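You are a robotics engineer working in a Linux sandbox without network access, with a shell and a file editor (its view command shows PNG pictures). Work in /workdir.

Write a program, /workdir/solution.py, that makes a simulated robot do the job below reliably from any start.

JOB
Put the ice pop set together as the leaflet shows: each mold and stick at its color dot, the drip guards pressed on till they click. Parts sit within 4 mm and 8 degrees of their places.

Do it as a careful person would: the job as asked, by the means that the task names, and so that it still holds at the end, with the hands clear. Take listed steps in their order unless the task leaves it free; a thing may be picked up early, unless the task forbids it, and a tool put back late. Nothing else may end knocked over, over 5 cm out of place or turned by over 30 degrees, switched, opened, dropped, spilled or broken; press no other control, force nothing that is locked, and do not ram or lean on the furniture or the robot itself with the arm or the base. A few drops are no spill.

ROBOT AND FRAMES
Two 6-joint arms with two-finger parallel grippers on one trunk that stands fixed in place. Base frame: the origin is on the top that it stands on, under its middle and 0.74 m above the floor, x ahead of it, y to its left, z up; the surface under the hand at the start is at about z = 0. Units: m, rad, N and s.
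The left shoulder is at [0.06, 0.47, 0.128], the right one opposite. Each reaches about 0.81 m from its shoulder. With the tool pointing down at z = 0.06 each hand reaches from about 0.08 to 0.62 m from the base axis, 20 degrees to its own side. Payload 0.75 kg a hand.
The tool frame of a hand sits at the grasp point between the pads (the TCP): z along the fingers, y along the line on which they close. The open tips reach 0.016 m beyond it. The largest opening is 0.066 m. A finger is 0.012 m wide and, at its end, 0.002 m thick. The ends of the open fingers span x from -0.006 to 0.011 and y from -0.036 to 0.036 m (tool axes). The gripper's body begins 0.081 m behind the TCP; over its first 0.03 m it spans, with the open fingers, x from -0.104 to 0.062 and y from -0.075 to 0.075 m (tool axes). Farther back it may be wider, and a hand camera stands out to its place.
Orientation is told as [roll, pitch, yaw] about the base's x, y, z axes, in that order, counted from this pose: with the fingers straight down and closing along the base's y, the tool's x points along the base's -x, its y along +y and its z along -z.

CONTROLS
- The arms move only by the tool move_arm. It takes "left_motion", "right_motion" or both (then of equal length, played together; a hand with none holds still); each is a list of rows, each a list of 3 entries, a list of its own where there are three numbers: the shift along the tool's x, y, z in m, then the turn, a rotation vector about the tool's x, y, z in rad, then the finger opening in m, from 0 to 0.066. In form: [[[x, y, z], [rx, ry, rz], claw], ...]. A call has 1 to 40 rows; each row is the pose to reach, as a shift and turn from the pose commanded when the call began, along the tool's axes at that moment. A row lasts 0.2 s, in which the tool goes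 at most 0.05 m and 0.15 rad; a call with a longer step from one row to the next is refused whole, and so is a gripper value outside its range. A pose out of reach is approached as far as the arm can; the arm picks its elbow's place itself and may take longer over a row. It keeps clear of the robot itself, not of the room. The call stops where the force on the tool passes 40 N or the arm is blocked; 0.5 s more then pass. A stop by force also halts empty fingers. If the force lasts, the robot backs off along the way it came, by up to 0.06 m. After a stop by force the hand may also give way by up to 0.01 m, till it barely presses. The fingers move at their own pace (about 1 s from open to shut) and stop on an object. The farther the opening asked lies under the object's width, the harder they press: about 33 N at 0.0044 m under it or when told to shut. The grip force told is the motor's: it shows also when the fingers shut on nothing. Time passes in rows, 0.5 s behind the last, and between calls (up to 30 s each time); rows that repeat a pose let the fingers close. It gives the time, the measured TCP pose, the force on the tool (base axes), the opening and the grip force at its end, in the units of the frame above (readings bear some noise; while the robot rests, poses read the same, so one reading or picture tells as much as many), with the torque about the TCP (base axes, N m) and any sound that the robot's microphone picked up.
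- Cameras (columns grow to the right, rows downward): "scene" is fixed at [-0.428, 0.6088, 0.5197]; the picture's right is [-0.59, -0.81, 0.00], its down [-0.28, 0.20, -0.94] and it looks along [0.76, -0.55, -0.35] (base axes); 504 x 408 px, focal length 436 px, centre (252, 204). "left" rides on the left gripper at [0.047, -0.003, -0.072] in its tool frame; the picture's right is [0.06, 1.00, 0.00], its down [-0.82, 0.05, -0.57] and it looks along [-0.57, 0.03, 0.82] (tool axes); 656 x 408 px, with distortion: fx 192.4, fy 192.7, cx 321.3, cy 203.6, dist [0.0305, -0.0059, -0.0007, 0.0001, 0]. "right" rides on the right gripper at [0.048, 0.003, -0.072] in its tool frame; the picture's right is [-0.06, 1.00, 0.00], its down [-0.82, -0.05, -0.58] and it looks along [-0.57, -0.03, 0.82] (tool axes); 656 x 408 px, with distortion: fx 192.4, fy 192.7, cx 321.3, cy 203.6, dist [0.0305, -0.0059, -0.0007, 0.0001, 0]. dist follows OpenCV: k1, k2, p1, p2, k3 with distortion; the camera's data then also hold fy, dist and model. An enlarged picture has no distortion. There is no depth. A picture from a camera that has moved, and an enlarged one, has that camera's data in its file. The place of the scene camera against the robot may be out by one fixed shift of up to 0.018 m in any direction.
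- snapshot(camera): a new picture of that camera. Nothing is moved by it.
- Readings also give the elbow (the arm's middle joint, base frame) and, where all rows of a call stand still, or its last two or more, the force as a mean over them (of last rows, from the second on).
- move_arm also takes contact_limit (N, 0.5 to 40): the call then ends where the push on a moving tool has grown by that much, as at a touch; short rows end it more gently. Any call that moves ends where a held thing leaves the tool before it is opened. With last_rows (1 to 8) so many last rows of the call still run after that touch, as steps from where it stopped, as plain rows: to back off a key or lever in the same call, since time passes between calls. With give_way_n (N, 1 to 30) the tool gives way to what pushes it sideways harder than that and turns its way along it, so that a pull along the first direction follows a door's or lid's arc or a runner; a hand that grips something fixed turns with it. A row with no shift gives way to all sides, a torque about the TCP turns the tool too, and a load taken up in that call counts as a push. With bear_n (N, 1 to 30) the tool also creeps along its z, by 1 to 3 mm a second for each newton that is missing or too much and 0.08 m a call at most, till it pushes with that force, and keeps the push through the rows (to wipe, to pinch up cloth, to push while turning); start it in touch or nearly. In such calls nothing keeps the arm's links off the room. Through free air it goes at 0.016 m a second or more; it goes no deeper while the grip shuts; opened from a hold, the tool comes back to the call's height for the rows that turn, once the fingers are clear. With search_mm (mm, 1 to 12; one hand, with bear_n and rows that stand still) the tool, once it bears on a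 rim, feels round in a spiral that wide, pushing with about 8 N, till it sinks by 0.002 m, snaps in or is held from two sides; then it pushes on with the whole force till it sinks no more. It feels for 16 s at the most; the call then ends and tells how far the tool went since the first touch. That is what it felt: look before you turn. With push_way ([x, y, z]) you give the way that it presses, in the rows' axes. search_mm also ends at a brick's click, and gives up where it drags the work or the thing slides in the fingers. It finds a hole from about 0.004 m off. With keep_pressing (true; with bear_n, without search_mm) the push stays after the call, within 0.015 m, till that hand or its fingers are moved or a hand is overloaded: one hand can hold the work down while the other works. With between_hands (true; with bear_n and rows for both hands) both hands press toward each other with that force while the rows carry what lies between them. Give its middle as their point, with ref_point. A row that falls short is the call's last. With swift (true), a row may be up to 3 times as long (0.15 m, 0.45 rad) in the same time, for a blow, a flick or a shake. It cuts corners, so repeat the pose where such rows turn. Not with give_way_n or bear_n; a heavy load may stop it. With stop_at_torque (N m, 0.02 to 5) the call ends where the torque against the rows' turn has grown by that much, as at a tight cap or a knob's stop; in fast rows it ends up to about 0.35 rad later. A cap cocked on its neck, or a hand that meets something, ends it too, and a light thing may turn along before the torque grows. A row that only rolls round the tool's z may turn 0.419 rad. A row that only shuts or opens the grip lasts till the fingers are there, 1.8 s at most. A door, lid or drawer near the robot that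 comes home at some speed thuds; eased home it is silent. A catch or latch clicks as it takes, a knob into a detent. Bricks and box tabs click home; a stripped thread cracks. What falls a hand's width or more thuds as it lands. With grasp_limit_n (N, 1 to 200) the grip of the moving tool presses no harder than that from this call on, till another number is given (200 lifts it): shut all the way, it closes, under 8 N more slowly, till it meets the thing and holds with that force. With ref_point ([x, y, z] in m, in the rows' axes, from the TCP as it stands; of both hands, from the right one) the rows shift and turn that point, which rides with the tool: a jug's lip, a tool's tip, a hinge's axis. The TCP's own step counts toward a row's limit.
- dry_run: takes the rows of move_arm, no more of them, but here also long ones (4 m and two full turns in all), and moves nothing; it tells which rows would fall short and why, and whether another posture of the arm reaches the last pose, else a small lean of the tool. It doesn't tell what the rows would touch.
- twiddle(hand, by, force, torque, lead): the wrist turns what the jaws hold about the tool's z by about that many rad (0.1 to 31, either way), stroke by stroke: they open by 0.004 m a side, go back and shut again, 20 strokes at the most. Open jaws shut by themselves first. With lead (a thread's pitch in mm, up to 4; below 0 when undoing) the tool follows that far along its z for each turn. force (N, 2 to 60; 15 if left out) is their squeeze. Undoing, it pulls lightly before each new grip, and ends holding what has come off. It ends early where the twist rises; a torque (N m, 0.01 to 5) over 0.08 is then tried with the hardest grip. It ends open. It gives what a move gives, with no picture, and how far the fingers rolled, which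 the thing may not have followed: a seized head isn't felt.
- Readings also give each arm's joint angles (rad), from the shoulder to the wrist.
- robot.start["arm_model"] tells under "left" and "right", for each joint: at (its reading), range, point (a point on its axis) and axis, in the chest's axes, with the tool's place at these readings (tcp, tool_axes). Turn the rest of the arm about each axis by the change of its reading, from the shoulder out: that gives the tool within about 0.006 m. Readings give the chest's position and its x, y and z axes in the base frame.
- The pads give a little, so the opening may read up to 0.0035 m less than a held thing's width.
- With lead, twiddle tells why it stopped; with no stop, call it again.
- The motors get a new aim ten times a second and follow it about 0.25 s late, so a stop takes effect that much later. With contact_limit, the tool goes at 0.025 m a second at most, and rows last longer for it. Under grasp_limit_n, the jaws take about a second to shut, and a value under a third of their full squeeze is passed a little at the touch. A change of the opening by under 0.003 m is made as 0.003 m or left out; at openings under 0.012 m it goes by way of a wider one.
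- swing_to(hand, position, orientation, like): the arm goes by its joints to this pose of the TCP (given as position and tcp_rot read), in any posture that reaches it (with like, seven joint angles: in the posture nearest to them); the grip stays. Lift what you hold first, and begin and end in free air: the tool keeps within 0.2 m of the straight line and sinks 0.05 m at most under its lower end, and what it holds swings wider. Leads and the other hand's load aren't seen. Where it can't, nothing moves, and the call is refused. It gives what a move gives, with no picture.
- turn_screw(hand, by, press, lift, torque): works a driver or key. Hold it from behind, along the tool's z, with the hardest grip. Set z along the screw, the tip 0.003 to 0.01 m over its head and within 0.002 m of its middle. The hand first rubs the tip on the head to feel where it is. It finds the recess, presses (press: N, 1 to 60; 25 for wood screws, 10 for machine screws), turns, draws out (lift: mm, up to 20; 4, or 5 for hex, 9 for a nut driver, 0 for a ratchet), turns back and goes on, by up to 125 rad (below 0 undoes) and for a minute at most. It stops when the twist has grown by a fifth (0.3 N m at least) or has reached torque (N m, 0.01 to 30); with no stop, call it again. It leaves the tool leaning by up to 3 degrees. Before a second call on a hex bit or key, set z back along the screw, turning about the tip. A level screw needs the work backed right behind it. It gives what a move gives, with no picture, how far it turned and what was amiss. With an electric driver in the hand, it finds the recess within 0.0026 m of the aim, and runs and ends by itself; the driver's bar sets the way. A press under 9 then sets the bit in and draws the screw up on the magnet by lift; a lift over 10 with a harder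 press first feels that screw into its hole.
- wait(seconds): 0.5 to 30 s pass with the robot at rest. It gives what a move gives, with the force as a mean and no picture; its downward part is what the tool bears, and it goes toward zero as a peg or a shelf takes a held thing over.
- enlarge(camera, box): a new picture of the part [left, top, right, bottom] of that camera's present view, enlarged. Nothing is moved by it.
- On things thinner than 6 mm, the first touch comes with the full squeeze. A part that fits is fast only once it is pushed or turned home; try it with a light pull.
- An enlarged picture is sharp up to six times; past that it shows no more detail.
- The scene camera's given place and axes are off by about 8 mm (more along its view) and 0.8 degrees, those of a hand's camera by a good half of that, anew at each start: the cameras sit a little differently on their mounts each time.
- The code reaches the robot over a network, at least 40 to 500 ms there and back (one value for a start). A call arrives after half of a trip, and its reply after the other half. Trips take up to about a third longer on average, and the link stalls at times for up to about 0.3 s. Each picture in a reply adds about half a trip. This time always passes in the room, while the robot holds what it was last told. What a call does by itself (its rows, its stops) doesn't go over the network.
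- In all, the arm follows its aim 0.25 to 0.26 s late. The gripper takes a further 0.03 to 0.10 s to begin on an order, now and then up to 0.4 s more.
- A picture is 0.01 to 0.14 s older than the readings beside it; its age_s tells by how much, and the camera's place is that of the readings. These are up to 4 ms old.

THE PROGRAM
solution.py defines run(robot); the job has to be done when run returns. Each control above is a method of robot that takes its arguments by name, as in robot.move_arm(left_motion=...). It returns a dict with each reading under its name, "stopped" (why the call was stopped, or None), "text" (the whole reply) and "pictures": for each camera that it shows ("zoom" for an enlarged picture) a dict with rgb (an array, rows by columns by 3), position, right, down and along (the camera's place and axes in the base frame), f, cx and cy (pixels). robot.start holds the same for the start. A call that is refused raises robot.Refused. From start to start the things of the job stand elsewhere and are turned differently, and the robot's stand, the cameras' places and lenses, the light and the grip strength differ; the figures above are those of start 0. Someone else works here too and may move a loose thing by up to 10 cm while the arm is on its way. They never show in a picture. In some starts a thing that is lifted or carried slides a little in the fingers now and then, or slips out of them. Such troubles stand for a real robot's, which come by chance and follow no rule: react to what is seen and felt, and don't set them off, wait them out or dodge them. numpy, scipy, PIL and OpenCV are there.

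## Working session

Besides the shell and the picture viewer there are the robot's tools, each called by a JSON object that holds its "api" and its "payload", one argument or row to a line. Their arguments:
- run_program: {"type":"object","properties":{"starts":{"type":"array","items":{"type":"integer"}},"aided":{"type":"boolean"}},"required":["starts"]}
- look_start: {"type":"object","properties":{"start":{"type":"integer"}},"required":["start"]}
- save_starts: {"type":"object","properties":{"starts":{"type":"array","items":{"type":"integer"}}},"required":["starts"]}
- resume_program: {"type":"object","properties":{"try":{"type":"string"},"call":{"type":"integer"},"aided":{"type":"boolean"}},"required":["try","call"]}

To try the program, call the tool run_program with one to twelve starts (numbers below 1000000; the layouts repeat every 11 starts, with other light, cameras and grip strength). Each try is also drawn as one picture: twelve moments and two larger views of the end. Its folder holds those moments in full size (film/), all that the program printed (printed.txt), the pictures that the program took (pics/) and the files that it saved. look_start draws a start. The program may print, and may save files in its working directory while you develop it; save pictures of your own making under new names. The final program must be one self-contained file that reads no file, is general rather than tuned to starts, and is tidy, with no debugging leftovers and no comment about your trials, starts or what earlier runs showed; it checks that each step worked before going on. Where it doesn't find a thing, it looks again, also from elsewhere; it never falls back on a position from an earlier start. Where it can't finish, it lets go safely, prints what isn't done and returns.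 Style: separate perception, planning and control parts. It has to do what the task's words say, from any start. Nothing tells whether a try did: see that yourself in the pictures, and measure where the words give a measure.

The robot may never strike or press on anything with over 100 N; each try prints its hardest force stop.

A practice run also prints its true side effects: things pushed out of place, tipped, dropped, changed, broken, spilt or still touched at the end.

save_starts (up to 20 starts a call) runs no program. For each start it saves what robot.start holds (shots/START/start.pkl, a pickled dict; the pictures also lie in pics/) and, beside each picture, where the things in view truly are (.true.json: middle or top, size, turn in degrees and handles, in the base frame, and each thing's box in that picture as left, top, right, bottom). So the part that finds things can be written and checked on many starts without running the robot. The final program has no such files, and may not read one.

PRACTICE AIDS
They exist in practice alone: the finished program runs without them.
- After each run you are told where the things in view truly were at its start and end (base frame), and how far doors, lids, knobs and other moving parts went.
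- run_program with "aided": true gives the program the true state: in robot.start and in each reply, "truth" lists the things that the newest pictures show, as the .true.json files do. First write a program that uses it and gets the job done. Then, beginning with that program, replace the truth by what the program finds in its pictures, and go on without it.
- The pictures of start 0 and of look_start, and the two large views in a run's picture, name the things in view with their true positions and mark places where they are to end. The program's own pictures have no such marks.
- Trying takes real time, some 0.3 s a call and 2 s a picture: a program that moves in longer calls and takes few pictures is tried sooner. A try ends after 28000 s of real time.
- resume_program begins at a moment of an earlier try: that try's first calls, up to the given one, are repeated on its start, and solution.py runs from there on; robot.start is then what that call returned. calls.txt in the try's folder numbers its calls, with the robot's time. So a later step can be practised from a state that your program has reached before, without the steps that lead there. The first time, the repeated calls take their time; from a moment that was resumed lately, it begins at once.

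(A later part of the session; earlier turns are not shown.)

```bash
cd /workdir; cat src/j_job.py
```

```text
# ---------------------------------------------------------------------------------------------------------------------
# The job
# ---------------------------------------------------------------------------------------------------------------------


class Scout:
    """Takes the cameras round to map the table, to calibrate the arms and to find the parts."""

    def __init__(self, arms):
        self.arms, self.scene, self.planner = arms, arms.scene, arms.planner
        self.views = []  # those since something last moved
        self.map_views, self.samples, self.mapping, self.focus, self.lost = [], {}, True, None, {}

    def look(self, arm, box=NEAR_BOX):
        view = arm.look(box)
        self.views.append(view)
        if self.mapping:
            self.map_views.append(view)
        if box == WIDE_BOX:
            self.samples[arm.side] = view
        return view

    def chart(self, finger_margin=1.5 * MM):
        """Draws the map anew, with the colours and the cameras' places as they are now known."""
        for arm in self.arms:
            arm.calibration.palette = Palette([view for view in self.map_views if view.calibration is arm.calibration])
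        for view in self.map_views:
            view.update(finger_margin)
        self.scene.ground = Ground(self.map_views, self.scene.first_seen)

    def choose_homes(self):
        for arm in self.arms:
            self.planner.homes[arm.side] = home_posture(Surroundings(arm.calibration, [], self.scene.ground, arm.record))

    def map_table(self):
        for arm in self.arms:
            self.look(arm, WIDE_BOX)
        self.chart(5 * MM)
        self.choose_homes()
        for _ in self.survey(list(self.views)):
            self.chart(5 * MM)

    def by_nearness(self, point):
        return sorted(self.arms, key=lambda arm: (self.arms.holds(arm), length(SHOULDER[arm.side] - point)))

    def survey(self, views):
        """Adds wide views to these till they cover the table; yields after each."""
        for arm in self.arms if self.focus is None else self.by_nearness(self.focus):
            for _ in range(12):
                around = self.planner.surroundings(arm.side)
                if not self.arms.go_to_any(arm, survey_postures(around, arm.joints(), self.samples[arm.side], views, self.focus)):
                    break
                views.append(self.look(arm, WIDE_BOX))
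                yield

    def calibrate(self):
        """Calibrates both arms on views of the stand, and reads its dots."""
        stand, sightings = self.scene.stand, []
        self.scene.first_seen = [Part(STAND, WHITE, stand.pose)]
        self.chart(5 * MM)
        for arm in self.by_nearness(self.views[-1].camera[:3, 3]):
            postures = calibration_postures(self.planner.surroundings(arm.side), stand.pose, 7)
            while postures:
                postures.sort(key=lambda posture: -np.abs(posture - arm.joints()).max())
                if not self.arms.go_to_any(arm, postures.pop()[None]):
                    continue
                view = self.look(arm)
                view.update(5 * MM)
                fit = sight_stand(view, stand.pose)
                if fit.quality < 0.8:
                    fit = max(fit, seek_stand(view, CELLS[length(CELLS - stand.pose[:3, 3]) < 0.1]), key=lambda fit: fit.quality)
                if fit.quality > 0.68:
                    sightings.append(Sighting(view, fit))
                    pose = calibrate([each.calibration for each in self.arms], sightings)
                    stand.pose = stand.pose if pose is None else pose
            if sum(sighting.view.calibration is arm.calibration and sighting.misfit < 6 for sighting in sightings) < 4:
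                arm.calibration.adopt(np.zeros(18))
                self.lose(stand)
                raise Trouble("the views of the stand do not agree")
        self.scene.first_seen = [Part(STAND, WHITE, stand.pose)]
        self.chart()
        self.choose_homes()
        self.scene.dots = read_dots(stand.pose, [sighting.view for sighting in sightings])

    def close_views(self, spot, count):
        """So many close views of a spot from different sides, recent ones as far as there are any."""
        views = []
        for view in self.views[::-1]:
            ray = view.camera[:3, 3] - spot
            shown = view.locate(spot + rounded_outline(0.035, 0.035, 0.035, 0, 2))[2].all() and length(ray) < 0.3
            if shown and all(unit(ray) @ unit(other.camera[:3, 3] - spot) < np.cos(22 * DEG) for other in views):
                views.append(view)
        for arm in self.by_nearness(spot):
            while len(views) < count:
                if not self.arms.go_to_any(arm, inspection_postures(self.planner.surroundings(arm.side), arm.joints(), spot, views)):
                    break
                views.append(self.look(arm))
        return views[:max(count, 3)]

    def examine(self, shape, colour, spot):
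        """The pose of such a part at a spot, if close views show one."""
        finder = fit = None
        for count, least in ((2, 1.6), (3, 1.53), (4, 1.43)):
            views = self.close_views(spot, count)
            if finder is None or views != finder.views:
                finder = Finder(shape, colour, views, self.scene.parts)
                spots = finder.spots(self.scene.supports(shape, spot, 0.08))
                if not spots:
                    break
                spot = spots[0]
                fit = finder.identify(self.scene.supports(shape), spot, [fit.pose] if fit else [])
            if fit.score < 1.15 or fit.agreement < 0.35:
                break
            if fit.score > least and fit.quality > 0.6 and fit.support > 60 and not finder.clashes(fit.pose[None])[0]:
                return fit.pose
        return None

    def find_stand(self):
        """Looks for the stand in the views so far, then from close by, then in a new survey."""
        def seek(spot, views):
            outline = spot + rounded_outline(0.1, 0.1, 0.1, 0)
            views = sorted(views, key=lambda view: length(view.camera[:3, 3] - spot) - view.locate(outline)[2].mean())
            return max((seek_stand(view, self.scene.supports(STAND, spot, 0.1)) for view in views[:2]),
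                       key=lambda fit: fit.quality, default=Fit(None))

        if not self.views:
            list(self.survey([]))
        doubtful = []
        for spot in Finder(STAND, WHITE, self.views).spots(self.scene.supports(STAND))[:10]:
            fit = seek(spot, self.views)
            if fit.quality > 0.72 and fit.support > 150:
                return self.scene.add(Part(STAND, WHITE, fit.pose))
            doubtful.append((fit.quality * min(fit.support / 150, 1), spot))
        for _, spot in sorted(doubtful, key=lambda entry: -entry[0])[:4]:
            fit = seek(spot, self.close_views(spot, 2))
            if fit.quality > 0.66 and fit.support > 150:
                return self.scene.add(Part(STAND, WHITE, fit.pose))
        self.views = []
        raise Trouble("the stand is nowhere to be seen")

    def find(self, shape, colour, rounds=2):
        """Looks for a part where it was lost, in the recent views and then, round after round, all over the table."""
        if (shape, colour) in self.lost and self.take_in(shape, colour, self.lost.pop((shape, colour))):
            return True
        for round_ in range(rounds + 1):
            if round_:
                self.views = []
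            tried = []
            for _ in self.survey([]) if round_ else [None] * bool(self.views):
                for spot in Finder(shape, colour, self.views, self.scene.parts).spots(self.scene.supports(shape))[:3]:
                    if all(length(spot - other) > 0.02 for other in tried):
                        tried.append(spot)
                        if self.take_in(shape, colour, spot):
                            return True
        return False

    def take_in(self, shape, colour, spot):
        pose = self.examine(shape, colour, spot)
        if pose is not None:
            self.scene.add(Part(shape, colour, pose))
            self.scene.first_seen.append(Part(shape, colour, pose))
        return pose is not None

    def take_stock(self, shapes, rounds):
        """Finds the missing parts of these shapes."""
        missing = [(shape, colour) for shape in shapes for colour in self.scene.missing(shape)]
        if any([self.find(shape, colour, rounds) for shape, colour in missing]):
            self.scene.ground = Ground(self.map_views, self.scene.first_seen)

    def lose(self, part):
        """Forgets a part that is not where it was thought to be, and all views that may show it there."""
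        self.scene.forget(part)
        self.views, self.focus = [], part.pose[:3, 3]
        self.lost[part.shape, part.colour] = self.focus

    def track(self, part, view, held):
        """Tells whether a part is there in a view, and refines its pose if enough of it shows."""
        fit = refit(part, view, [other for other in self.scene.others(part) if other.shape is not STAND] + list(held))
        settled = part.shape is GUARD and part.slot in self.scene.clicked
        there = fit.quality > max(0.45 if settled else 0.55, 0.85 - 0.5 * fit.filled)
        if there and (fit.support > 42 or not part.fixed):
            self.scene.move(part, fit.pose)
        return there

    def confirm(self, part, view, held=()):
        """Refines the pose of a part, and first of the stand if that bears it; if the part is not there, that is trouble."""
        suspect = part if part.slot is None or self.track(self.scene.stand, view, held) else self.scene.stand
        if not self.track(part, view, held):
            self.lose(suspect)
            raise Trouble(f"the {describe(suspect.shape, suspect.colour)} is not where it was")


class Worker:
    """Picks parts up, sets them down and presses guards home."""

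    def __init__(self, arms, scout):
        self.arms, self.scout, self.scene, self.planner = arms, scout, arms.scene, arms.planner

    def pick(self, transfer):
        arm, part = self.arms.by_side[transfer.side], transfer.part
        planned = part.pose
        self.arms.go(arm, arm.calibration.joints(planned @ transfer.grasp @ shift(z=-APPROACH)), opening_for(transfer.width))
        self.scout.confirm(part, arm.look())
        cost = self.planner.pick_costs(arm.side, part, part.pose[None], transfer.width, transfer.grasp[None], 0.0)
        if not sits(part.pose, planned, 5 * MM, 7 * DEG) or np.isinf(cost).all():
            return
        self.scout.views, self.scout.mapping = [], False
        try:
            self.reach_in(arm, part.pose @ transfer.grasp)
            if not 0.7 * transfer.width < arm.read("opening") < transfer.width + 0.003:
                raise Trouble(f"the fingers missed the {describe(part.shape, part.colour)}")
        except Trouble:
            self.let_go(arm, opening_for(transfer.width))
            self.scout.lose(part)
            raise
        self.scene.forget(part)
        self.arms.carried, transfer.grasp = transfer, centred(invert(part.pose) @ arm.tool(), transfer.grasp)
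        arm.glide(shift(z=STEPS[part.shape].lift) @ arm.tool(), step=0.005)
        self.check_hold()

    def draw_out(self, mold, side, hook, draw):
        """Hooks a finger into the mouth of a lying mold and draws it sideways along the table."""
        arm, planned = self.arms.by_side[side], mold.pose
        self.arms.go(arm, arm.calibration.joints(planned @ hook @ shift(z=-APPROACH)))
        self.scout.confirm(mold, arm.look())
        if not sits(mold.pose, planned, 5 * MM, 7 * DEG):
            return
        self.scout.mapping = False
        try:
            self.reach_in(arm, mold.pose @ hook)
            arm.glide(arm.tool() @ draw, step=0.004, free=False)
        finally:
            self.scout.lose(mold)
            self.let_go(arm, PRESS_OPENING)

    @staticmethod
    def reach_in(arm, tool):
        """Takes the tool along its fingers to a pose and shuts them."""
        for gap in (0.03, 0.008, 0.0):
            arm.glide(tool @ shift(z=-gap), free=gap > 0)
        arm.grip(0)

    def let_go(self, arm, opening):
        arm.grip(opening)
        arm.glide(arm.tool() @ shift(z=-APPROACH), onward=False)

    def check_hold(self):
        """Notices if the held part has slipped out."""
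        transfer = self.arms.carried
        arm = self.arms.by_side[transfer.side]
        if arm.read("opening") < 0.7 * transfer.width:
            self.arms.carried, self.scout.views, self.scout.focus = None, [], arm.tool()[:3, 3]
            raise Trouble(f"the {describe(transfer.part.shape, transfer.part.colour)} slipped out")

    def measure_hold(self, arm, lowered=False):
        """Finds how the part sits in the hand; returns the view."""
        self.check_hold()
        transfer, view = self.arms.carried, arm.look()
        part, tool = transfer.part, arm.calibration.tool(view.joints)
        part.pose = tool @ invert(transfer.grasp)
        fit = fit_in_hand(view, part, tool @ PAD, self.scene.parts if lowered else self.scene.others(self.scene.stand), lowered)
        if fit.quality < 0.5:
            raise Trouble(f"the {describe(part.shape, part.colour)} does not show well in the hand")
        part.pose, transfer.grasp = fit.pose, invert(fit.pose) @ tool
        return view

    def check_place(self, place, view, part):
        if place.base:
            return self.scout.confirm(place.base, view, [part])
        ring = place.pose[:3, 3] * (1, 1, 0) + np.vstack([rounded_outline(r, r, r, 0) for r in (0.02, 0.04)])
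        if (labels_at(view, unexplained(view, [part]), ring) >= RED).sum() > 2:
            self.scene.ground.bare[length(CELLS - place.pose[:3, 3]) < 0.08] = 0
            self.arms.carried.rest = None
            raise Trouble("the place on the table is taken")

    def unload(self):
        """Brings the held part to its place; if that keeps failing, to a rest on the table."""
        transfer = self.arms.carried
        transfer.attempts += 1
        surplus = transfer.attempts - STEPS[transfer.part.shape].tries
        place = self.planner.place_for(transfer, seat_allowed=surplus <= 0)
        if place is None or surplus > 3:
            self.give_up_part()
        else:
            self.put(place)

    def line_up(self, arm, place, planned):
        """Brings the held part just over a place; tells whether that went with the hand about as planned."""
        transfer = self.arms.carried
        part, foot = transfer.part, shift(z=-transfer.part.shape.half[Z])
        for attempt in itertools.count():
            tool, miss = place.pose @ transfer.grasp, (invert(place.pose) @ part.pose @ foot)[:2, 3]
            if not sits(tool, planned, 8 * MM, 6 * DEG):
                return False
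            if attempt and (place.base is None or length(miss / STEPS[part.shape].leeway) < 1):
                return True
            if attempt == 3:
                raise Trouble(f"the {describe(part.shape, part.colour)} is not in line")
            arm.line_up(shift(z=place.depth) @ tool, (invert(transfer.grasp) @ foot)[:3, 3])
            view = self.measure_hold(arm)
            if place.base:
                self.scout.confirm(place.base, view, [part])

    def put(self, place):
        transfer = self.arms.carried
        arm, part, planned = self.arms.by_side[transfer.side], transfer.part, place.pose @ transfer.grasp
        self.arms.go(arm, arm.calibration.joints(lookout(part.shape, place.depth, planned)))
        self.check_place(place, self.measure_hold(arm), part)
        self.scout.views = []
        try:
            if not self.line_up(arm, place, planned):
                return
            arm.lower(place.pose @ transfer.grasp, place.depth)
            self.measure_hold(arm, lowered=True)
            if not sits(part.pose, place.pose, min(place.depth / 2, 6 * MM) or 6 * MM, 7 * DEG):
                raise Trouble(f"the {describe(part.shape, part.colour)} does not sit right")
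            self.arms.carried = None
        finally:
            rise = planned[Z, 3] + place.depth + HOVER - arm.tool()[Z, 3]
            if self.arms.carried and rise > 0:
                arm.glide(shift(z=rise) @ arm.tool(), step=0.005)
        part.pose = shift(z=place.pose[Z, 3] - place.drop - part.pose[Z, 3]) @ part.pose
        self.scene.add(part)
        self.scene.clicked -= {transfer.slot} if part.shape is GUARD and place.base else set()
        self.let_go(arm, opening_for(transfer.width))
        self.scout.confirm(part, arm.look())

    def press(self, slot, handy):
        guard = self.scene.seated(GUARD, slot)
        plan = self.planner.press(guard, handy)
        if plan is None:
            raise Trouble("no hand can press the guard")
        arm, touch = self.arms.by_side[plan[0]], plan[1]
        self.arms.go(arm, arm.calibration.joints(shift(z=APPROACH) @ guard.pose @ touch), PRESS_OPENING)
        self.scout.confirm(guard, arm.look())
        try:
            for gap in (0.014, 0.004, -0.0005):
                arm.glide(shift(z=gap) @ guard.pose @ touch, free=gap > 0)
            if not arm.press(PRESS_FORCE):
                raise Trouble("the guard did not click")
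            self.scene.clicked.add(slot)
        finally:
            arm.glide(shift(z=APPROACH) @ guard.pose @ touch, onward=False)

    def give_up_part(self):
        """Lowers what is held onto the nearest bare place and lets go of it."""
        transfer = self.arms.carried
        arm = self.arms.by_side[transfer.side]
        tool, load = arm.tool(), Part(transfer.part.shape, WHITE, invert(transfer.grasp)).spheres()
        height = lowest_point(tool, np.vstack([load, hand_spheres(transfer.width)]))
        for spot in self.scene.free_spots(tool[:3, 3], 8):
            low = shift(*(spot[:2] - tool[:2, 3]), -height) @ tool
            if joint_room(arm.calibration.joints(shift(z=np.array([0, 0.05])) @ low)).min() > 0.05:
                self.arms.go(arm, arm.calibration.joints(shift(z=0.05) @ low))
                arm.glide(low, free=False)
                self.arms.carried, self.scout.views, self.scout.focus = None, [], spot
                self.scout.lost[transfer.part.shape, transfer.part.colour] = spot
                return self.let_go(arm, opening_for(transfer.width))
        raise Trouble("there is no place to set the part down")


PRESS_FORCE = 35.0


def describe(shape, colour):
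    return f"{COLOUR_NAMES[colour]} {shape.name}" if colour in COLOUR_NAMES else shape.name


class Job:
    """Goes through the leaflet's steps, always on from what is known to be done."""
    MOST_MOVES, MOST_TROUBLES = 140, 18

    def __init__(self, robot):
        self.arms = Arms(robot)
        self.scene, self.planner = self.arms.scene, self.arms.planner
        self.scout = Scout(self.arms)
        self.worker = Worker(self.arms, self.scout)
        self.mapped, self.checked, self.handy = False, False, SIDES[0]
        self.presses, self.draws, self.dead_ends, self.most_done = [0] * 4, 0, 0, 0

    def unfinished(self, shape):
        return [slot for slot in range(4) if not self.scene.seated(shape, slot)]

    def advance(self):
        """Does the next thing; tells whether there is any point in going on."""
        scene = self.scene
        if not self.mapped:
            self.scout.map_table()
            self.mapped = True
        if scene.stand is None:
            self.scout.find_stand()
        if not scene.dots:
            self.scout.calibrate()
        if self.scout.mapping:
            self.scout.take_stock((MOLD, STICK, GUARD), rounds=0)
        if self.arms.carried:
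            self.scout.take_stock(list(STEPS)[:list(STEPS).index(self.arms.carried.part.shape)], rounds=0)
            self.worker.unload()
            return True
        for slot in range(4):
            if scene.seated(GUARD, slot) and slot not in scene.clicked and self.presses[slot] < 3:
                self.presses[slot] += 1
                self.worker.press(slot, self.handy)
                return True
        for shape in STEPS:
            if self.unfinished(shape):
                self.checked = False
                return self.fetch(shape)
        self.checked, checked = True, self.checked
        if not checked:
            self.check_set()
        return not checked

    def fetch(self, shape):
        """Picks up the next part of a shape; tells whether there is any point in going on."""
        self.scout.take_stock([shape], rounds=2)
        if not self.unfinished(shape) or shape is MOLD and self.free_a_mold():
            return True
        transfer = self.planner.next_transfer(shape)
        if transfer is None:
            self.dead_ends += 1
            for part in [part for part in self.scene.parts if part.shape is shape and not part.fixed]:
                self.scout.lose(part)
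            for arm in self.arms:
                arm.record.unreached.clear()
            return self.dead_ends < 4
        self.handy = transfer.side
        self.worker.pick(transfer)
        return True

    def free_a_mold(self):
        """Draws out a mold that lies where it cannot be gripped; tells whether there was one."""
        for part in self.scene.parts:
            plan = part.shape is MOLD and self.draws < 4 and self.planner.draw_out(part)
            if plan:
                self.draws += 1
                self.worker.draw_out(part, *plan)
                return True
        return False

    def check_set(self):
        """Looks the finished set over."""
        view = self.scout.close_views(self.scene.stand.pose[:3, 3] + (0, 0, 0.09), 1)[0]
        for part in [self.scene.stand] + [part for part in self.scene.parts if part.shape is STICK]:
            if view.locate(place_points(part.pose, part.shape.corners))[2].mean() > 0.9:
                self.scout.confirm(part, view)

    def assemble(self):
        for _ in range(self.MOST_MOVES):
            done = sum(part.fixed for part in self.scene.parts) + len(self.scene.clicked)
            if done > self.most_done:
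                self.most_done, self.planner.troubles = done, 0
            try:
                if self.arms.carried:
                    self.arms.by_side[self.arms.carried.side].grip(0)
                    self.worker.check_hold()
                if self.planner.troubles >= self.MOST_TROUBLES or not self.advance():
                    break
            except Trouble as trouble:
                print(f"Trouble: {trouble}.")
                self.planner.troubles += 1

    def withdraw(self):
        """Sets down what is still held and takes both hands clear."""
        steps = [self.worker.give_up_part] if self.arms.carried else []
        for step in steps + [lambda arm=arm: self.arms.park(arm) for arm in self.arms if self.planner.homes]:
            try:
                step()
            except Trouble as trouble:
                print(f"Trouble: {trouble}.")

    def shortfalls(self):
        if self.scene.stand is None or not self.scene.dots:
            return ["the stand was not found"]
        names = [COLOUR_NAMES[colour] for colour in self.scene.dots]
        return ([f"no {shape.name} sits at the {names[slot]} dot" for shape in STEPS for slot in self.unfinished(shape)]
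                + [f"no click was heard at the {names[slot]} dot" for slot in range(4) if slot not in self.scene.clicked])


def run(robot):
    job = Job(robot)
    job.assemble()
    job.withdraw()
    shortfalls = job.shortfalls()
    print(f"Not done: {'; '.join(shortfalls)}." if shortfalls else "The ice pop set is put together.")
```

```bash
cd /workdir; cat src/h_control.py
```

```text
# ---------------------------------------------------------------------------------------------------------------------
# Control
# ---------------------------------------------------------------------------------------------------------------------


class Trouble(Exception):
    """A step did not work out."""


class NoWay(Trouble):
    """An arm cannot get to a posture."""


class Stopped(Trouble):
    """An arm was held up short of a posture."""


class Play:
    """Learns how far each joint's aim has to lead the joint, against its sag and against its friction.

    A joint's lead is: a local bias + a constant + sag * load + heading * (friction + growth * |load|).
    """

    def __init__(self, side):
        self.side = side
        self.terms = np.zeros((6, 5))
        self.terms[:, 1:] = 1e-3 * np.array([(0, 0, 2.7, 0), (-3, -3.4, 9, 1.4), (-4, 0, 5.5, 0),
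                                             (0, -13, 1.5, 0), (0, -2, 2, 0), (0, 0, 3, 0)])
        spread = np.array([[1, 2, 0, 1, 0], [3, 5, 1, 4, 0.6], [2, 5, 1, 3, 0.6],
                           [1, 2, 2, 1, 0], [2, 3, 2, 2, 0], [1, 2, 0, 2, 0]]) * 1e-3
        self.doubt = spread[:, :, None] ** 2 * np.eye(5)
        self.noise = np.array([0.7, 1.5, 1.5, 1, 1.5, 1]) * 1e-3

    def factors(self, joints, heading):
        load = gravity_load(self.side, joints)
        return np.stack(np.broadcast_arrays(1.0, 1.0, load, heading, heading * np.abs(load)), -1)

    def lead(self, joints, heading):
        return (self.factors(joints, heading) * self.terms).sum(-1)

    def learn(self, joints, heading, miss, travel):
        """Takes in by how much the joints missed their goal at the end of a move."""
        fading = np.exp(-travel / 0.5)
        self.terms[:, 0] *= fading
        self.doubt[:, 0, :] *= fading
        self.doubt[:, :, 0] *= fading
        self.doubt[:, 0, 0] += self.noise ** 2 * (2 * (1 - fading ** 2) + 0.3)
        factors = self.factors(joints, heading)
        for joint in np.flatnonzero(heading):
            link = self.doubt[joint] @ factors[joint]
            expected = factors[joint] @ link + self.noise[joint] ** 2
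            gain = link / max(expected, miss[joint] ** 2 / 6)
            self.terms[joint] += gain * miss[joint]
            self.doubt[joint] -= np.outer(gain, link)


class Link:
    """The calls to the robot and its newest readings."""

    def __init__(self, robot):
        self.robot, self.readings = robot, robot.start

    def call(self, name, **arguments):
        reply = getattr(self.robot, name)(**arguments)
        if "left_position" in reply:
            self.readings = reply
        return reply


class Arm:
    """Moves one arm by its joint angles as they read."""
    STIFFNESS = np.array([300, 400, 300, 80, 90, 50])

    def __init__(self, link, side):
        self.link, self.side, self.play = link, side, Play(side)
        mount = invert(self.read_pose()) @ camera_pose(link.readings["pictures"][side])
        self.calibration = Calibration(side, mount, Palette())
        self.opening, self.aim, self.heading, self.snaps = WIDEST, None, np.zeros(6), 0
        self.record = Record()

    def read(self, name):
        return np.array(self.link.readings[f"{self.side}_{name}"])

    def read_pose(self):
        return make_pose(Rotation.from_euler("xyz", self.read("tcp_rot")).as_matrix(), self.read("position")) @ POINTING_DOWN

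    def joints(self):
        """The joint readings, which are rounded, refined by the reading of the tool's pose."""
        joints = self.read("joint angles")[[0, 1, 3, 4, 5, 6]] * JOINT_SIGNS[self.side]
        read, tool, weights = self.read_pose(), tool_pose(self.side, joints), np.array([5, 5, 5, 1, 1, 1])
        motion = jacobian(self.side, joints) * weights[:, None]
        miss = np.r_[read[:3, 3] - tool[:3, 3], to_twist(read @ invert(tool))[3:]] * weights
        return joints + np.linalg.solve(motion.T @ motion + np.eye(6), motion.T @ miss)

    def tool(self):
        return self.calibration.tool(self.joints())

    def anchor(self):
        """Sets the commanded pose, from which all rows count, to a known one that holds the arm where it is."""
        joints = self.joints()
        self.aim, self.heading = tool_pose(self.side, joints + self.play.lead(joints, 0)), np.zeros(6)
        angles = Rotation.from_matrix((self.aim @ POINTING_DOWN)[:3, :3]).as_euler("xyz")
        try:
            self.link.call("swing_to", hand=self.side, position=self.aim[:3, 3].tolist(), orientation=angles.tolist(),
                           like=self.read("joint angles").tolist())
        except self.link.robot.Refused:
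            self.aim = self.read_pose()

    def send(self, aims):
        """Plays a row for each of these joint aims."""
        if self.aim is None:
            self.anchor()
        poses = [self.aim]
        for pose in tool_pose(self.side, aims):
            distance, angle = apart(poses[-1], pose)
            count = 1 + int(max(distance / 0.047, angle / 0.14))
            poses.extend(blend(poses[-1], pose, np.arange(1, count + 1) / count))
        for first in range(1, len(poses), 40):
            twists = to_twist(invert(self.aim) @ np.array(poses[first:first + 40]))
            rows = [[twist[:3].tolist(), twist[3:].tolist(), self.opening] for twist in twists]
            reply = self.link.call("move_arm", **{f"{self.side}_motion": rows})
            self.aim = self.aim @ from_twist(twists[-1])
            self.snaps += any(sound in str(reply.get("heard")) for sound in ("snap", "click"))
            if reply["stopped"] or "short by" in reply["text"]:
                self.aim = None
                kind = Trouble if "left the tool" in str(reply["stopped"]) else Stopped
                raise kind(f"the {self.side} arm stopped: {reply['stopped'] or 'out of reach'}")

    def follow(self, path, step=0.035, free=True, onward=False):
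        """Follows joint angles, about a step a row, to a halt.

        In free air it learns from how it ends. If it is to go onward, the aims stay against the joints' friction.
        """
        start = self.joints()
        path = np.vstack([start, path])
        tools = tool_pose(self.side, path)
        distance, angle = apart(tools[:-1], tools[1:])
        progress = np.concatenate([[0], np.cumsum(np.maximum(distance / step, angle / min(0.125, 6 * step)) + 1e-9)])
        pace = np.cumsum([0.6] + [1] * int(progress[-1]) + [0.5, 0.15])
        goals = np.stack([np.interp(pace / pace[-1] * progress[-1], progress, angles) for angles in path.T], -1)
        goals, here, headings = np.vstack([goals] + 2 * [goals[-1]]), start, [self.heading]
        for goal in goals:
            moves = np.abs(goal - here) > 4e-4
            headings.append(np.where(moves, np.sign(goal - here), headings[-1]))
            here = np.where(moves, goal, here)
        aims = goals + self.play.lead(goals, np.array(headings[1:]))
        try:
            self.send(aims if onward else np.vstack([aims, goals[-1] + self.play.lead(goals[-1], 0)]))
        except Stopped:
            self.record.barred.append(goals[min(np.argmin(length(goals - self.joints())) + 2, len(goals) - 1)])
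            raise
        self.heading = headings[-1] * onward
        if free:
            self.play.learn(goals[-1], headings[-1], goals[-1] - self.joints(), length(goals[-1] - start))

    def glide(self, tool, step=0.008, free=True, onward=True):
        """Takes the tool straight to a pose."""
        distance, angle = apart(self.tool(), tool)
        path = self.calibration.joints(blend(self.tool(), tool, np.linspace(0, 1, 2 + int(max(distance / 0.005, angle / 0.03)))))
        if joint_room(path).min() < -0.02 or np.abs(np.diff(path, axis=0)).max() > 0.3:
            raise Trouble(f"the {self.side} arm cannot reach that far")
        self.follow(path[1:], step, free, onward)

    def line_up(self, tool, point):
        """Takes the tool down to just over a pose, till a point of its frame is well in line."""
        for gap in (HOVER, 0.01, 0.007, 0.005, 0.0038, 0.0028):
            self.glide(shift(z=gap) @ tool)
            if gap < 0.006 and length((place_points(self.tool(), point[None]) - place_points(tool, point[None]))[0, :2]) < 0.45 * MM:
                break

    def lower(self, tool, depth):
        """Takes the tool down the last stretch to a pose; it must not lag behind."""
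        for height in sorted({max(depth - 0.005, 0), max(depth - 0.015, 0), 0}, reverse=True):
            self.glide(shift(z=height) @ tool, step=0.004, free=False)
            if depth and self.tool()[Z, 3] - tool[Z, 3] - height > (0.003 if height else min(depth / 2, 0.006)):
                raise Trouble("the part does not go in")

    def press(self, most):
        """Presses the fingertips straight down, harder and harder, till something snaps; tells whether it did."""
        joints, snaps = self.joints(), self.snaps
        tips = (tool_pose(self.side, joints) @ TIPS)[:3, 3]
        leverage, aim = jacobian(self.side, joints, tips)[:3].T, joints + self.play.lead(joints, self.heading)
        push = np.zeros(3)
        while self.snaps == snaps and self.read("wrist_force")[Z] < most and push[Z] > -2 * most:
            drift = (tool_pose(self.side, self.joints()) @ TIPS)[:3, 3] - tips
            push -= (*np.clip(500 * drift[:2], -2, 2), np.clip(0.4 * (most - self.read("wrist_force")[Z]), 1.5, 8))
            self.send(np.array([aim + leverage @ push / self.STIFFNESS] * 2))
        return self.snaps > snaps

    def grip(self, opening):
        self.opening = float(opening)
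        self.link.call("move_arm", **{f"{self.side}_motion": [[[0, 0, 0], [0, 0, 0], self.opening]]})

    def look(self, box=NEAR_BOX):
        reply = self.link.call("enlarge", camera=self.side, box=list(box))
        return View(reply["pictures"]["zoom"], self.calibration, self.joints(), float(self.read("opening")))


class Arms:
    """Both arms: one is out at a time, while the other waits at its home."""

    def __init__(self, robot):
        link = Link(robot)
        self.by_side = {side: Arm(link, side) for side in SIDES}
        self.scene, self.carried = Scene(), None
        self.planner = Planner(self.scene, {arm.side: arm.calibration for arm in self}, {arm.side: arm.record for arm in self})

    def __iter__(self):
        return iter(self.by_side.values())

    def other(self, arm):
        return next(other for other in self if other is not arm)

    def holds(self, arm):
        return self.carried is not None and self.carried.side == arm.side

    def move(self, arm, joints, opening=WIDEST):
        """Takes an arm to a posture, clear of everything; empty fingers open as told."""
        if self.holds(arm):
            part = self.carried.part
            load = Part(part.shape, part.colour, invert(self.carried.grasp)).spheres()
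            spheres = np.vstack([hand_spheres(self.carried.width), load])
        else:
            spheres, arm.opening = hand_spheres(opening), opening
        around = self.planner.surroundings(arm.side, other_joints=self.other(arm).joints())
        path = around.route(arm.joints(), joints, spheres) if joint_room(joints) > 0 else None
        if path is None:
            arm.record.unreached.append(joints)
            raise NoWay(f"the {arm.side} arm has no free way")
        arm.follow(path)

    def park(self, arm):
        if np.abs(arm.joints() - self.planner.homes[arm.side]).max() > 0.1:
            self.move(arm, self.planner.homes[arm.side])

    def go(self, arm, joints, opening=WIDEST):
        self.park(self.other(arm))
        self.move(arm, joints, opening)

    def go_to_any(self, arm, postures):
        """Takes an arm to the first of these postures that it can get to; tells whether there was one."""
        for _ in range(4):
            if len(postures):
                try:
                    self.go(arm, postures[0])
                    return True
                except NoWay:
                    postures = postures[np.abs(postures - postures[0])[:, :3].max(1) > 0.4]
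        return False
```

```bash
cd /workdir; cat src/f_planning.py
```

```text
# ---------------------------------------------------------------------------------------------------------------------
# Planning
# ---------------------------------------------------------------------------------------------------------------------

AMPLE = 0.03  # a gap that counts as plenty
TIGHTNESS = MM * np.array([-3, 0, 0.5, 5, 15]), (7, 3, 1.2, 0.2, 0)  # gaps and their costs; below zero they eat into margins
OVER_PARTS = 0.145  # a height that clears whatever part stands on the table
APPROACH = 0.045  # the straight stretch before a grip and after a release
HOVER = 0.014  # the height over its entry from which a part goes straight down
PAD = shift(0.003, 0, 0.008)  # the middle of the pads in the tool's frame
TIPS = shift(0.0035, 0, 0.016)
PRESS_OPENING = 0.01
DRAW = 0.03  # how far a wedged mold is drawn along the table
OPEN_HAND = hand_spheres(WIDEST)
HAND_HULL = OPEN_HAND[(OPEN_HAND[:, Z] < -0.075) | (np.abs(OPEN_HAND[:, Y]) > 0.034), :3]


def lowest_point(tools, spheres):
    return (tools[..., Z, :3] @ spheres[:, :3].T - spheres[:, 3]).min(-1) + tools[..., Z, 3]


@dataclass
class Record:
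    """The postures that one arm has failed to take."""
    barred: list = field(default_factory=list)  # it was stopped short of them
    unreached: list = field(default_factory=list)  # no way led to them


class Surroundings:
    """What one arm has to keep clear of. Its hand, with what that holds, is given as spheres in the tool's frame."""

    def __init__(self, calibration, blocks, ground, record):
        self.calibration, self.ground = calibration, ground
        self.barred, self.unreached = np.reshape(record.barred, (-1, 6)), np.reshape(record.unreached, (-1, 6))
        self.blocks = FIXED_BLOCKS + list(blocks)

    def block_gaps(self, points, radii, blocks=None):
        """For each row of spheres the least gap to the table or a block, up to what counts as ample."""
        radii = np.broadcast_to(radii, points.shape[:-1]).ravel()
        flat = points.reshape(-1, 3)
        gaps = np.minimum(flat[:, Z] - radii, AMPLE) if blocks is None else np.full(len(flat), AMPLE)
        lowest = np.argsort(flat[:, Z])
        x, y, z = flat[lowest].T.copy()
        for block in blocks or self.blocks:
            centre, extent = block.pose[:3, 3], np.abs(block.pose[:3, :3]) @ block.half + radii.max(initial=0) + AMPLE
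            below = slice(np.searchsorted(z, centre[Z] + extent[Z]))
            near = lowest[below][(np.abs(x[below] - centre[X]) < extent[X]) & (np.abs(y[below] - centre[Y]) < extent[Y])]
            gaps[near] = np.minimum(gaps[near], block.distance(flat[near]) - radii[near])
        return gaps.reshape(points.shape[:-1]).min(-1)

    def clearance(self, joints, spheres):
        """The least gap of arm and hand in each of these postures."""
        gaps = [np.zeros(0)]
        for first in range(0, joints.size // 6, 500):
            batch = joints.reshape(-1, 6)[first:first + 500]
            _, upper, fore, _, _, _, tool = self.calibration.links(batch)
            arm = np.concatenate([place_points(upper, np.linspace((0, 0, 0.2), (0, 0, 0.3), 3)),
                                  place_points(fore, np.linspace((0, 0, 0), (FOREARM, 0, 0), 8))], 1)
            hand = place_points(tool, spheres[:, :3])
            body = place_points(invert(fore) @ tool, BODY_POINTS[BODY_POINTS[:, Z] > -0.14])
            body[..., X] -= np.clip(body[..., X], 0, FOREARM)
            gaps.append(np.min([self.block_gaps(hand, spheres[:, 3]), self.block_gaps(arm, 0.045),
                                self.block_gaps(place_points(tool_pose(self.calibration.side, batch), HAND_HULL), 0.0, KEEP_OUT),
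                                (self.ground.gaps(hand) - spheres[:, 3]).min(-1), 2 * (length(body).min(-1) - 0.035)], 0))
        from_barred = length(joints[..., None, :] - self.barred).min(-1, initial=np.inf)
        return np.minimum(np.concatenate(gaps).reshape(joints.shape[:-1]), 0.1 * (from_barred - 0.15))

    def postures(self, tools, gap):
        """The joint angles for those of the tool poses that the open hand can take, high over the parts."""
        joints = self.calibration.joints(tools[lowest_point(tools, OPEN_HAND) > OVER_PARTS])
        joints = joints[joint_room(joints) > 0.1]
        return joints[self.clearance(joints, OPEN_HAND) > gap]

    def drawbacks(self, way, spheres, costs):
        """Adds to the costs how awkward it is to visit these tool poses in turn; infinite where it cannot be done."""
        tools = np.stack(np.broadcast_arrays(*way), -3)
        lean = np.arccos(np.clip(-tools[..., 0, Z, Z], -1, 1))
        costs = np.where(lean < 70 * DEG, costs + 0.6 * lean, np.inf)
        able = np.isfinite(costs)
        joints = self.calibration.joints(tools[able])
        room = joint_room(joints).min(-1)
        fine = (room > 0.05) & (np.ptp(joints, axis=1).max(-1) < 1.2) & (lowest_point(tools[able][:, 0], spheres) > 0)
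        gaps = np.full(len(joints), -AMPLE)
        gaps[fine] = self.clearance(joints[fine], spheres).min(-1)
        snags = (np.abs(joints[:, :1, :3] - self.unreached[:, :3]).max(-1, initial=0) < 0.4).sum(1)
        costs[able] += snags + np.interp(gaps, *TIGHTNESS, left=np.inf) + 3 * np.maximum(0.3 - room, 0)
        return costs

    def route(self, start, goal, spheres):
        """Joint angles that lead from one posture to another and keep clear, by way of a third if need be; else None."""
        path = self.arch(start, goal, spheres, 80)
        if path is None:
            stops = high_postures(self)
            for stop in stops[np.argsort(length(stops - start) + length(stops - goal))][:60:4]:
                legs = [self.arch(start, stop, spheres, 12), self.arch(stop, goal, spheres, 12)]
                if legs[0] is not None and legs[1] is not None:
                    return np.vstack(legs)
        return path

    def arch(self, start, goal, spheres, attempts):
        """An arch of joint angles between two postures that keeps clear, and over the parts if it can; else None."""
        ends = np.array([start, goal])
        tools = self.calibration.tool(ends)
        motion = jacobian(self.calibration.side, ends) * np.array([1, 1, 1, 0.15, 0.15, 0.15])[:, None]
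        spread = np.swapaxes(motion, 1, 2) @ np.linalg.inv(motion @ np.swapaxes(motion, 1, 2) + 0.002 * np.eye(6))
        share = np.linspace(0, 1, 14 + int(np.abs(goal - start).max() / 0.06))[:, None]
        end_gaps, end_heights = self.clearance(ends, spheres) - 2 * MM, lowest_point(tools, spheres) - 0.01
        wanted = np.minimum((end_gaps + 0.05 * np.hstack([share, 1 - share])).min(1), 0.02)
        random, options = np.random.default_rng(0), []
        for attempt in range(attempts):
            rise = np.zeros((2, 6))
            rise[:, Z] = 0.04 * attempt if attempt < 8 else random.uniform(0, 0.35, 2)
            if attempt >= 8:
                rise[:, :2] = random.normal(0, 0.0014 * attempt, (2, 2))
            inner = np.clip(ends + (spread @ rise[..., None])[..., 0], JOINT_LOW + 0.03, JOINT_HIGH - 0.03)
            path = ((1 - share) ** 3 * start + 3 * share * (1 - share) ** 2 * inner[0]
                    + 3 * share ** 2 * (1 - share) * inner[1] + share ** 3 * goal)
            along, gaps = self.calibration.tool(path), self.clearance(path, spheres)
            heights = np.minimum((end_heights + 0.7 * length(along[:, None, :2, 3] - tools[:, :2, 3])).min(1), OVER_PARTS)
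            if gaps.min() > min(0, *end_gaps) and joint_room(path).min() > min(0, *joint_room(ends) - 0.05):
                options.append((max(0, *wanted - gaps) + 0.2 * max(0, *heights - lowest_point(along, spheres)), path))
            if options and min(flaw for flaw, _ in options) <= 2e-4 * max(attempt - 7, 0):
                break
        return min(options, key=lambda option: option[0])[1] if options else None


def arm_blocks(calibration, joints):
    """An arm at rest as obstacles for the other one."""
    shoulder, upper, fore, _, wrist, _, tool = calibration.links(joints)
    bend = (upper @ shift(0, 0, UPPER_ARM[Z] + 0.03))[:3, 3]
    return [Block.rod(shoulder[:3, 3], bend, 0.06), Block.rod(fore[:3, 3], wrist[:3, 3], 0.06),
            Block(tool @ shift(-0.028, 0, -0.115), (0.11, 0.1, 0.14))]


def high_postures(around):
    """Postures with the hand pointing down from over everything, spread over the arm's half of the table."""
    outward = np.sign(SHOULDER[around.calibration.side][Y])
    x, y, roll = combinations(np.arange(-0.2, 0.55, 0.075), outward * np.arange(0, 0.7, 0.075), np.arange(8) * 45 * DEG)
    return around.postures(shift(x, y, TALLEST + 0.045) @ turn(Z, roll) @ POINTING_DOWN, 0.02)


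def home_posture(around):
    """Where an arm waits out of the way of the other."""
    postures = high_postures(around)
    aside = length(around.calibration.tool(postures)[:, :2, 3] - SHOULDER[around.calibration.side][:2] - (0.2, 0))
    return postures[np.argmin(aside + 0.02 * np.abs(postures[:, 5]))]


def survey_postures(around, present, sample, views, focus):
    """The postures whose views add much to the views so far, the best first; a sample view tells what they show."""
    cells = CELLS[::5, ::5][around.ground.inward[::5, ::5] > -0.08]
    reaches = {side: length(cells[:, :2] - SHOULDER[side][:2]) for side in SIDES}
    reach = reaches[around.calibration.side]
    cells = cells[(reach > 0.11) & (reach < 0.65) & (reach <= np.min(list(reaches.values()), 0))]
    times = sum((cells_shown(view, cells) for view in views), np.zeros(len(cells)))
    worth = np.maximum(1 - 0.65 * times, 0) * (5 * CELL) ** 2
    if focus is not None:
        worth *= 1 + 10 * np.exp(-(length(cells[:, :2] - focus[:2]) / 0.15) ** 2)
    postures = high_postures(around)
    gains = cells_shown(sample, place_points(sample.camera @ invert(around.calibration.camera(postures)), cells)) @ worth
    order = np.argsort(-gains / (3 + np.abs(postures - present).max(1)))
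    return postures[order[gains[order] > 0.008]]


def viewing_postures(around, target, distances):
    """Postures all round that have a point in that part of the hand camera's picture which the fingers leave free."""
    distance, lean, heading, roll = combinations(distances, np.array([0, 20, 38, 52]) * DEG, np.arange(8) * 45 * DEG,
                                                 np.arange(12) * 30 * DEG)
    tools = (shift(*target) @ turn(Z, heading) @ turn(Y, lean) @ turn(Z, roll - heading) @ POINTING_DOWN
             @ shift(-0.03, 0, -distance))
    return around.postures(tools[(lean > 0) | (heading == 0)], 0.02)


def calibration_postures(around, stand, count):
    """The postures whose views of the stand together tell the most about the arm's errors."""
    postures = viewing_postures(around, stand[:3, 3], (0.17, 0.23, 0.29))
    slopes = around.calibration.sensitivity(postures, stand) / Sighting.NOISE[:, None]
    gains, chosen = np.swapaxes(slopes, 1, 2) @ slopes, []
    information = np.diag(np.r_[Calibration.SPREAD, 0.01, 0.01, 0.05] ** -2.0)
    for _ in range(min(count, len(postures))):
        best = np.argmax(np.linalg.slogdet(information + gains)[1])
        information, gains[best] = information + gains[best], 0
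        chosen.append(postures[best])
    return chosen


def inspection_postures(around, present, spot, views):
    """Postures with a close and free view of a spot from another side than these views, the best first."""
    postures = viewing_postures(around, spot, max(OVER_PARTS + 0.02 - spot[Z], 0.1) + np.array([0, 0.035, 0.07]))
    if not len(postures):
        return postures
    rays = around.calibration.camera(postures)[:, :3, 3] - spot
    blocked = around.block_gaps(spot + rays[:, None] * np.linspace(0.2, 1, 12)[:, None], 0.0) < 0.01
    alike = sum(unit(rays) @ unit(view.camera[:3, 3] - spot) > np.cos(30 * DEG) for view in views)
    return postures[np.argsort(0.3 * np.abs(postures - present).max(1) + 6 * length(rays) + 2 * blocked + 3 * alike)]


def grasps_of(shape):
    """For each of the two ways across a part: its width, tool poses in its frame, and their costs."""
    step, sets = STEPS[shape], []
    height, aside, setback, lean, flip = combinations(list(step.grips), step.asides, step.setbacks, list(step.leans), (0, np.pi))
    costs = np.abs(aside) + 50 * setback + [step.grips[z] + step.leans[angle] for z, angle in zip(height, lean)]
    blocks = Part(shape, WHITE, np.eye(4)).blocks()
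    for across, heading, cost in ((X, np.pi / 2, 0.0), (Y, 0.0, step.wide_cost)):
        poses = (turn(Z, heading + flip) @ shift(aside * shape.half[1 - across], 0, height) @ turn(Y, -lean * DEG)
                 @ POINTING_DOWN @ invert(PAD) @ shift(z=-setback))
        body = place_points(poses, BODY_POINTS).reshape(-1, 3)
        tips = place_points(poses @ TIPS, np.outer((-0.005, 0, 0.005), (1, 0, 0))).reshape(-1, 3)
        body_gap, tip_gap = [np.min([block.distance(points) for block in blocks], 0).reshape(len(poses), -1).min(1)
                             for points in (body, tips)]
        free = (body_gap > 0.012) & ((tip_gap < -0.0028) | (setback < 0.004))
        sets.append((2 * shape.half[across], poses[free], cost + costs[free]))
    return sets


GRASPS = {shape: grasps_of(shape) for shape in STEPS}


def hooks():
    """Poses of the open tool in a mold's frame with one fingertip in its mouth, and the ways in which they draw it."""
    lean, heading, sign = combinations(np.array([0, -30, 30, -38, 38, -45, 45]) * DEG, (np.pi / 2, -np.pi / 2), (-1, 1))
    beside = shift(0.0025 * np.sign(lean), sign * (WIDEST / 2 + 0.003), MOLD.half[Z])
    poses = turn(Z, heading) @ beside @ turn(Y, lean) @ POINTING_DOWN @ shift(z=0.008) @ invert(TIPS)
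    return poses, shift(y=sign * DRAW)


def centred(grasp, planned):
    """A grasp as the closing fingers leave it: what it differs from the planned one stays only along the pads."""
    return planned @ PAD @ from_twist(to_twist(invert(planned @ PAD) @ grasp @ PAD) * (1, 0, 1, 0, 1, 0)) @ invert(PAD)


def opening_for(width):
    return min(width + 0.012, WIDEST)


def lookout(shape, depth, tool):
    """The tool's pose from which the camera shows both the held part and where it is to go."""
    aside, above = STEPS[shape].lookout
    return shift(z=depth + above) @ tool @ shift(-aside)


@dataclass
class Place:
    """Where a part can be let go: on a base at a slot or, without a base, on the table."""
    offset: np.ndarray
    base: Part = None
    depth: float = 0.0
    drop: float = 0.0

    @property
    def pose(self):
        return self.offset if self.base is None else self.base.pose @ self.offset


@dataclass
class Transfer:
    """A part's way toward a slot in one hand: straight there, or to a rest on the table."""
    part: Part
    slot: int
    side: str
    width: float
    grasp: np.ndarray
    rest: Place
    cost: float
    attempts: int = 0


class Planner:
    """Chooses arms, grips and places."""
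    EASY, FAIR = 3.0, 7.0  # the costs up to which no detour, and no further detour, is sought
    DETOUR = 1.0  # the cost of a rest on the table

    def __init__(self, scene, calibrations, records):
        self.scene, self.calibrations, self.records, self.homes = scene, calibrations, records, {}
        self.random, self.troubles = np.random.default_rng(0), 0  # the troubles since the job last got on

    def surroundings(self, side, *without, besides=(), other_joints=None):
        other = SIDES[1 - SIDES.index(side)]
        other_arm = arm_blocks(self.calibrations[other], self.homes[other] if other_joints is None else other_joints)
        blocks = [*self.scene.blocks(*without), *besides, *other_arm]
        return Surroundings(self.calibrations[side], blocks, self.scene.ground, self.records[side])

    def whim(self, costs):
        """Varies the costs after troubles, so that the same thing is not tried over and over."""
        return costs + self.random.uniform(0, 0.3 * min(self.troubles, 4), np.shape(costs))

    def seats(self, shape, slot):
        step, base = STEPS[shape], self.scene.seated(STEPS[shape].base, slot)
        return [Place(seat_on_base(shape, slot) @ shift(z=drop) @ turn(Z, flip), base, step.depth - drop, drop)
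                for drop in step.drops for flip in (0, np.pi) if base]

    def rests(self, shape, near, way, count=8, spacing=0.06):
        axis, angle = way
        return [Place(shift(*spot) @ turn(Z, heading * DEG) @ shape.resting(turn(axis, angle * DEG)))
                for spot in self.scene.free_spots(near, count, spacing) for heading in range(0, 360 if angle % 180 else 180, 30)]

    def pick_costs(self, side, part, poses, width, grasps, costs, besides=()):
        """The costs of gripping a part in each of the poses (rows) with each of the grasps (columns)."""
        tools = poses[:, None] @ grasps
        way = [tools, tools @ shift(z=-APPROACH), shift(z=STEPS[part.shape].lift) @ tools]
        return self.surroundings(side, part, besides=besides).drawbacks(way, hand_spheres(opening_for(width)), costs)

    def can_grip(self, part, besides=()):
        """Whether a part can be gripped where it lies, with these further blocks in the way."""
        return any(np.isfinite(self.pick_costs(side, part, part.pose[None], *grasps, besides)).any()
                   for side in SIDES for grasps in GRASPS[part.shape])

    def put_costs(self, side, part, places, width, grasps, costs):
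        """The costs of setting a part down in each of the places (rows) with each of the grasps (columns)."""
        tools = np.array([place.pose for place in places])[:, None] @ grasps
        depths, drops = np.array([[(place.depth, place.drop)] for place in places]).transpose(2, 0, 1)
        way = [tools, tools @ shift(z=-APPROACH), shift(z=depths + HOVER) @ tools, lookout(part.shape, depths, tools)]
        return self.surroundings(side, part).drawbacks(way, hand_spheres(opening_for(width)), costs + 40 * (drops - drops.min()))

    def legs(self, part, slot):
        """For each arm and way across the part: the grasps with their costs where it lies and at its seat."""
        for side, (width, grasps, costs) in itertools.product(SIDES, GRASPS[part.shape]):
            yield (side, width, grasps, self.pick_costs(side, part, part.pose[None], width, grasps, self.whim(costs))[0],
                   self.put_costs(side, part, self.seats(part.shape, slot), width, grasps, costs).min(0))

    def direct(self, part, slot):
        options = []
        for side, width, grasps, pick, put in self.legs(part, slot):
            best = np.argmin(pick + put)
            options.append(Transfer(part, slot, side, width, grasps[best], None, pick[best] + put[best]))
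        return min(options, key=lambda option: option.cost)

    def detour(self, part, slot):
        """The first half of the best way by a rest on the table."""
        legs, options = list(self.legs(part, slot)), []
        for way in STEPS[part.shape].rests:
            rests = self.rests(part.shape, (part.pose[:3, 3] + self.scene.seat(part.shape, slot)[:3, 3]) / 2, way)
            if not rests or any(option.cost < self.FAIR for option in options):
                break
            poses = np.array([rest.pose for rest in rests])
            onward = np.inf
            for side, width, grasps, _, put in legs:
                best = np.argsort(put)[:16]
                onward = np.minimum(onward, self.pick_costs(side, part, poses, width, grasps[best], put[best]).min(1))
            for side, width, grasps, pick, _ in legs:
                best = np.argsort(pick)[:40]
                costs = self.put_costs(side, part, rests, width, grasps[best], pick[best] + self.DETOUR + onward[:, None])
                row, column = np.unravel_index(np.argmin(costs), costs.shape)
                options.append(Transfer(part, slot, side, width, grasps[best[column]], rests[row], costs[row, column]))
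        return options

    def long_detour(self, part, slot):
        """The first leg of the best way by up to three rests, which lie spread out so that some have room round them."""
        legs, own_costs = list(self.legs(part, slot)), [costs for _ in SIDES for *_, costs in GRASPS[part.shape]]
        rests = [rest for way in STEPS[part.shape].rests for rest in self.rests(part.shape, self.scene.stand.pose[:3, 3], way, 12, 0.11)]
        if not rests:
            return []
        visits = [self.put_costs(side, part, rests, width, grasps, 0.0) for side, width, grasps, *_ in legs]
        from_grasp, options = [put for *_, put in legs], []
        for _ in range(3):
            from_rest = self.DETOUR + np.min([(visit + costs).min(1) for visit, costs in zip(visits, from_grasp)], 0)[:, None]
            from_grasp = [np.minimum(costs, own + (visit + from_rest).min(0)) for visit, costs, own in zip(visits, from_grasp, own_costs)]
        for (side, width, grasps, pick, _), visit in zip(legs, visits):
            costs = pick + visit + from_rest
            row, column = np.unravel_index(np.argmin(costs), costs.shape)
            options.append(Transfer(part, slot, side, width, grasps[column], rests[row], costs[row, column]))
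        return options

    def next_transfer(self, shape):
        """What to move next, if anything: first the parts that could not be gripped once the seats are filled."""
        seats = self.scene.open_seats(shape)
        loose = [part for part in self.scene.parts if part.shape is shape and not part.fixed and self.can_grip(part)]
        filled = [block for seat in seats.values() for block in Part(shape, WHITE, seat).blocks()]
        for parts in ([part for part in loose if not self.can_grip(part, filled)], loose):
            transfer = self.best_transfer([[(part, slot) for part in parts if part.colour == self.scene.colour(shape, slot)]
                                           for slot in seats])
            if transfer:
                return transfer
        return None

    def best_transfer(self, tasks):
        """Given the choice of parts for each slot: the most awkward of the easy transfers, as it would only get harder;
        failing that the best of all, or None.
        """
        options = [min((self.direct(*task) for task in choices), key=lambda option: option.cost)
                   for choices in tasks if choices]
        if any(option.cost < self.EASY for option in options):
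            return max((option for option in options if option.cost < self.EASY), key=lambda option: option.cost)
        for task in itertools.chain(*tasks):
            options += self.detour(*task)
            if min(option.cost for option in options) < self.FAIR:
                break
        else:
            for task in itertools.chain(*tasks):
                options += self.long_detour(*task)
                if np.isfinite(min(option.cost for option in options)):
                    break
        return min((option for option in options if np.isfinite(option.cost)), key=lambda option: option.cost, default=None)

    def place_for(self, transfer, seat_allowed):
        """The best place for a held part, as it sits in the hand: its seat, the planned rest or any other; or None."""
        part = transfer.part
        choices = [self.seats(part.shape, transfer.slot)] if seat_allowed and transfer.rest is None else []
        choices += [[transfer.rest]] if transfer.rest else []
        choices = itertools.chain(choices, (self.rests(part.shape, self.scene.stand.pose[:3, 3], way)
                                            for way in STEPS[part.shape].rests))
        for places in filter(None, choices):
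            costs = self.put_costs(transfer.side, part, places, transfer.width, transfer.grasp[None], 0.0)[:, 0]
            if np.isfinite(costs.min()):
                return places[np.argmin(costs)]
        return None

    def draw_out(self, mold):
        """For a mold that cannot be gripped where it lies: an arm, a hook and the way to draw it out; else None."""
        if abs(mold.pose[Z, Z]) > 0.4 or self.can_grip(mold):
            return None
        poses, draws = hooks()
        tools = mold.pose @ poses
        drawn = place_points(tools @ draws @ draws @ invert(tools) @ mold.pose, MOLD.filling)
        options = []
        for side in SIDES:
            around = self.surroundings(side, mold)
            free = (around.block_gaps(drawn, 0.0, around.blocks) > -0.003) & (np.abs(tools[:, Z, Y]) < 0.2)
            costs = around.drawbacks([tools, tools @ shift(z=-APPROACH)], OPEN_HAND, self.whim(np.where(free, 0, np.inf)))
            costs = around.drawbacks([tools @ draws, tools @ draws @ shift(z=-APPROACH)], hand_spheres(PRESS_OPENING), costs)
            options.append((costs.min(), side, poses[np.argmin(costs)], draws[np.argmin(costs)]))
        cost, *plan = min(options, key=lambda option: option[0])
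        return plan if np.isfinite(cost) else None

    def press(self, guard, handy):
        """An arm and a pose of its tool in the guard's frame with the fingertips on the guard's floor, or None."""
        heading, lean = combinations(np.arange(4) * np.pi / 2, np.array([0, -12, 12, -24, 24]) * DEG)
        poses = (shift(z=TRAY_FLOOR + 0.0065 * np.abs(np.sin(lean))) @ turn(Z, heading) @ turn(Y, lean)
                 @ POINTING_DOWN @ invert(TIPS))
        way = [guard.pose @ poses, shift(z=APPROACH) @ guard.pose @ poses]
        costs = np.array([self.surroundings(side, guard).drawbacks(way, hand_spheres(PRESS_OPENING),
                                                                   self.whim(np.abs(lean) + 0.4 * (side != handy)))
                          for side in SIDES])
        side, best = np.unravel_index(np.argmin(costs), costs.shape)
        return (SIDES[side], poses[best]) if np.isfinite(costs.min()) else None
```

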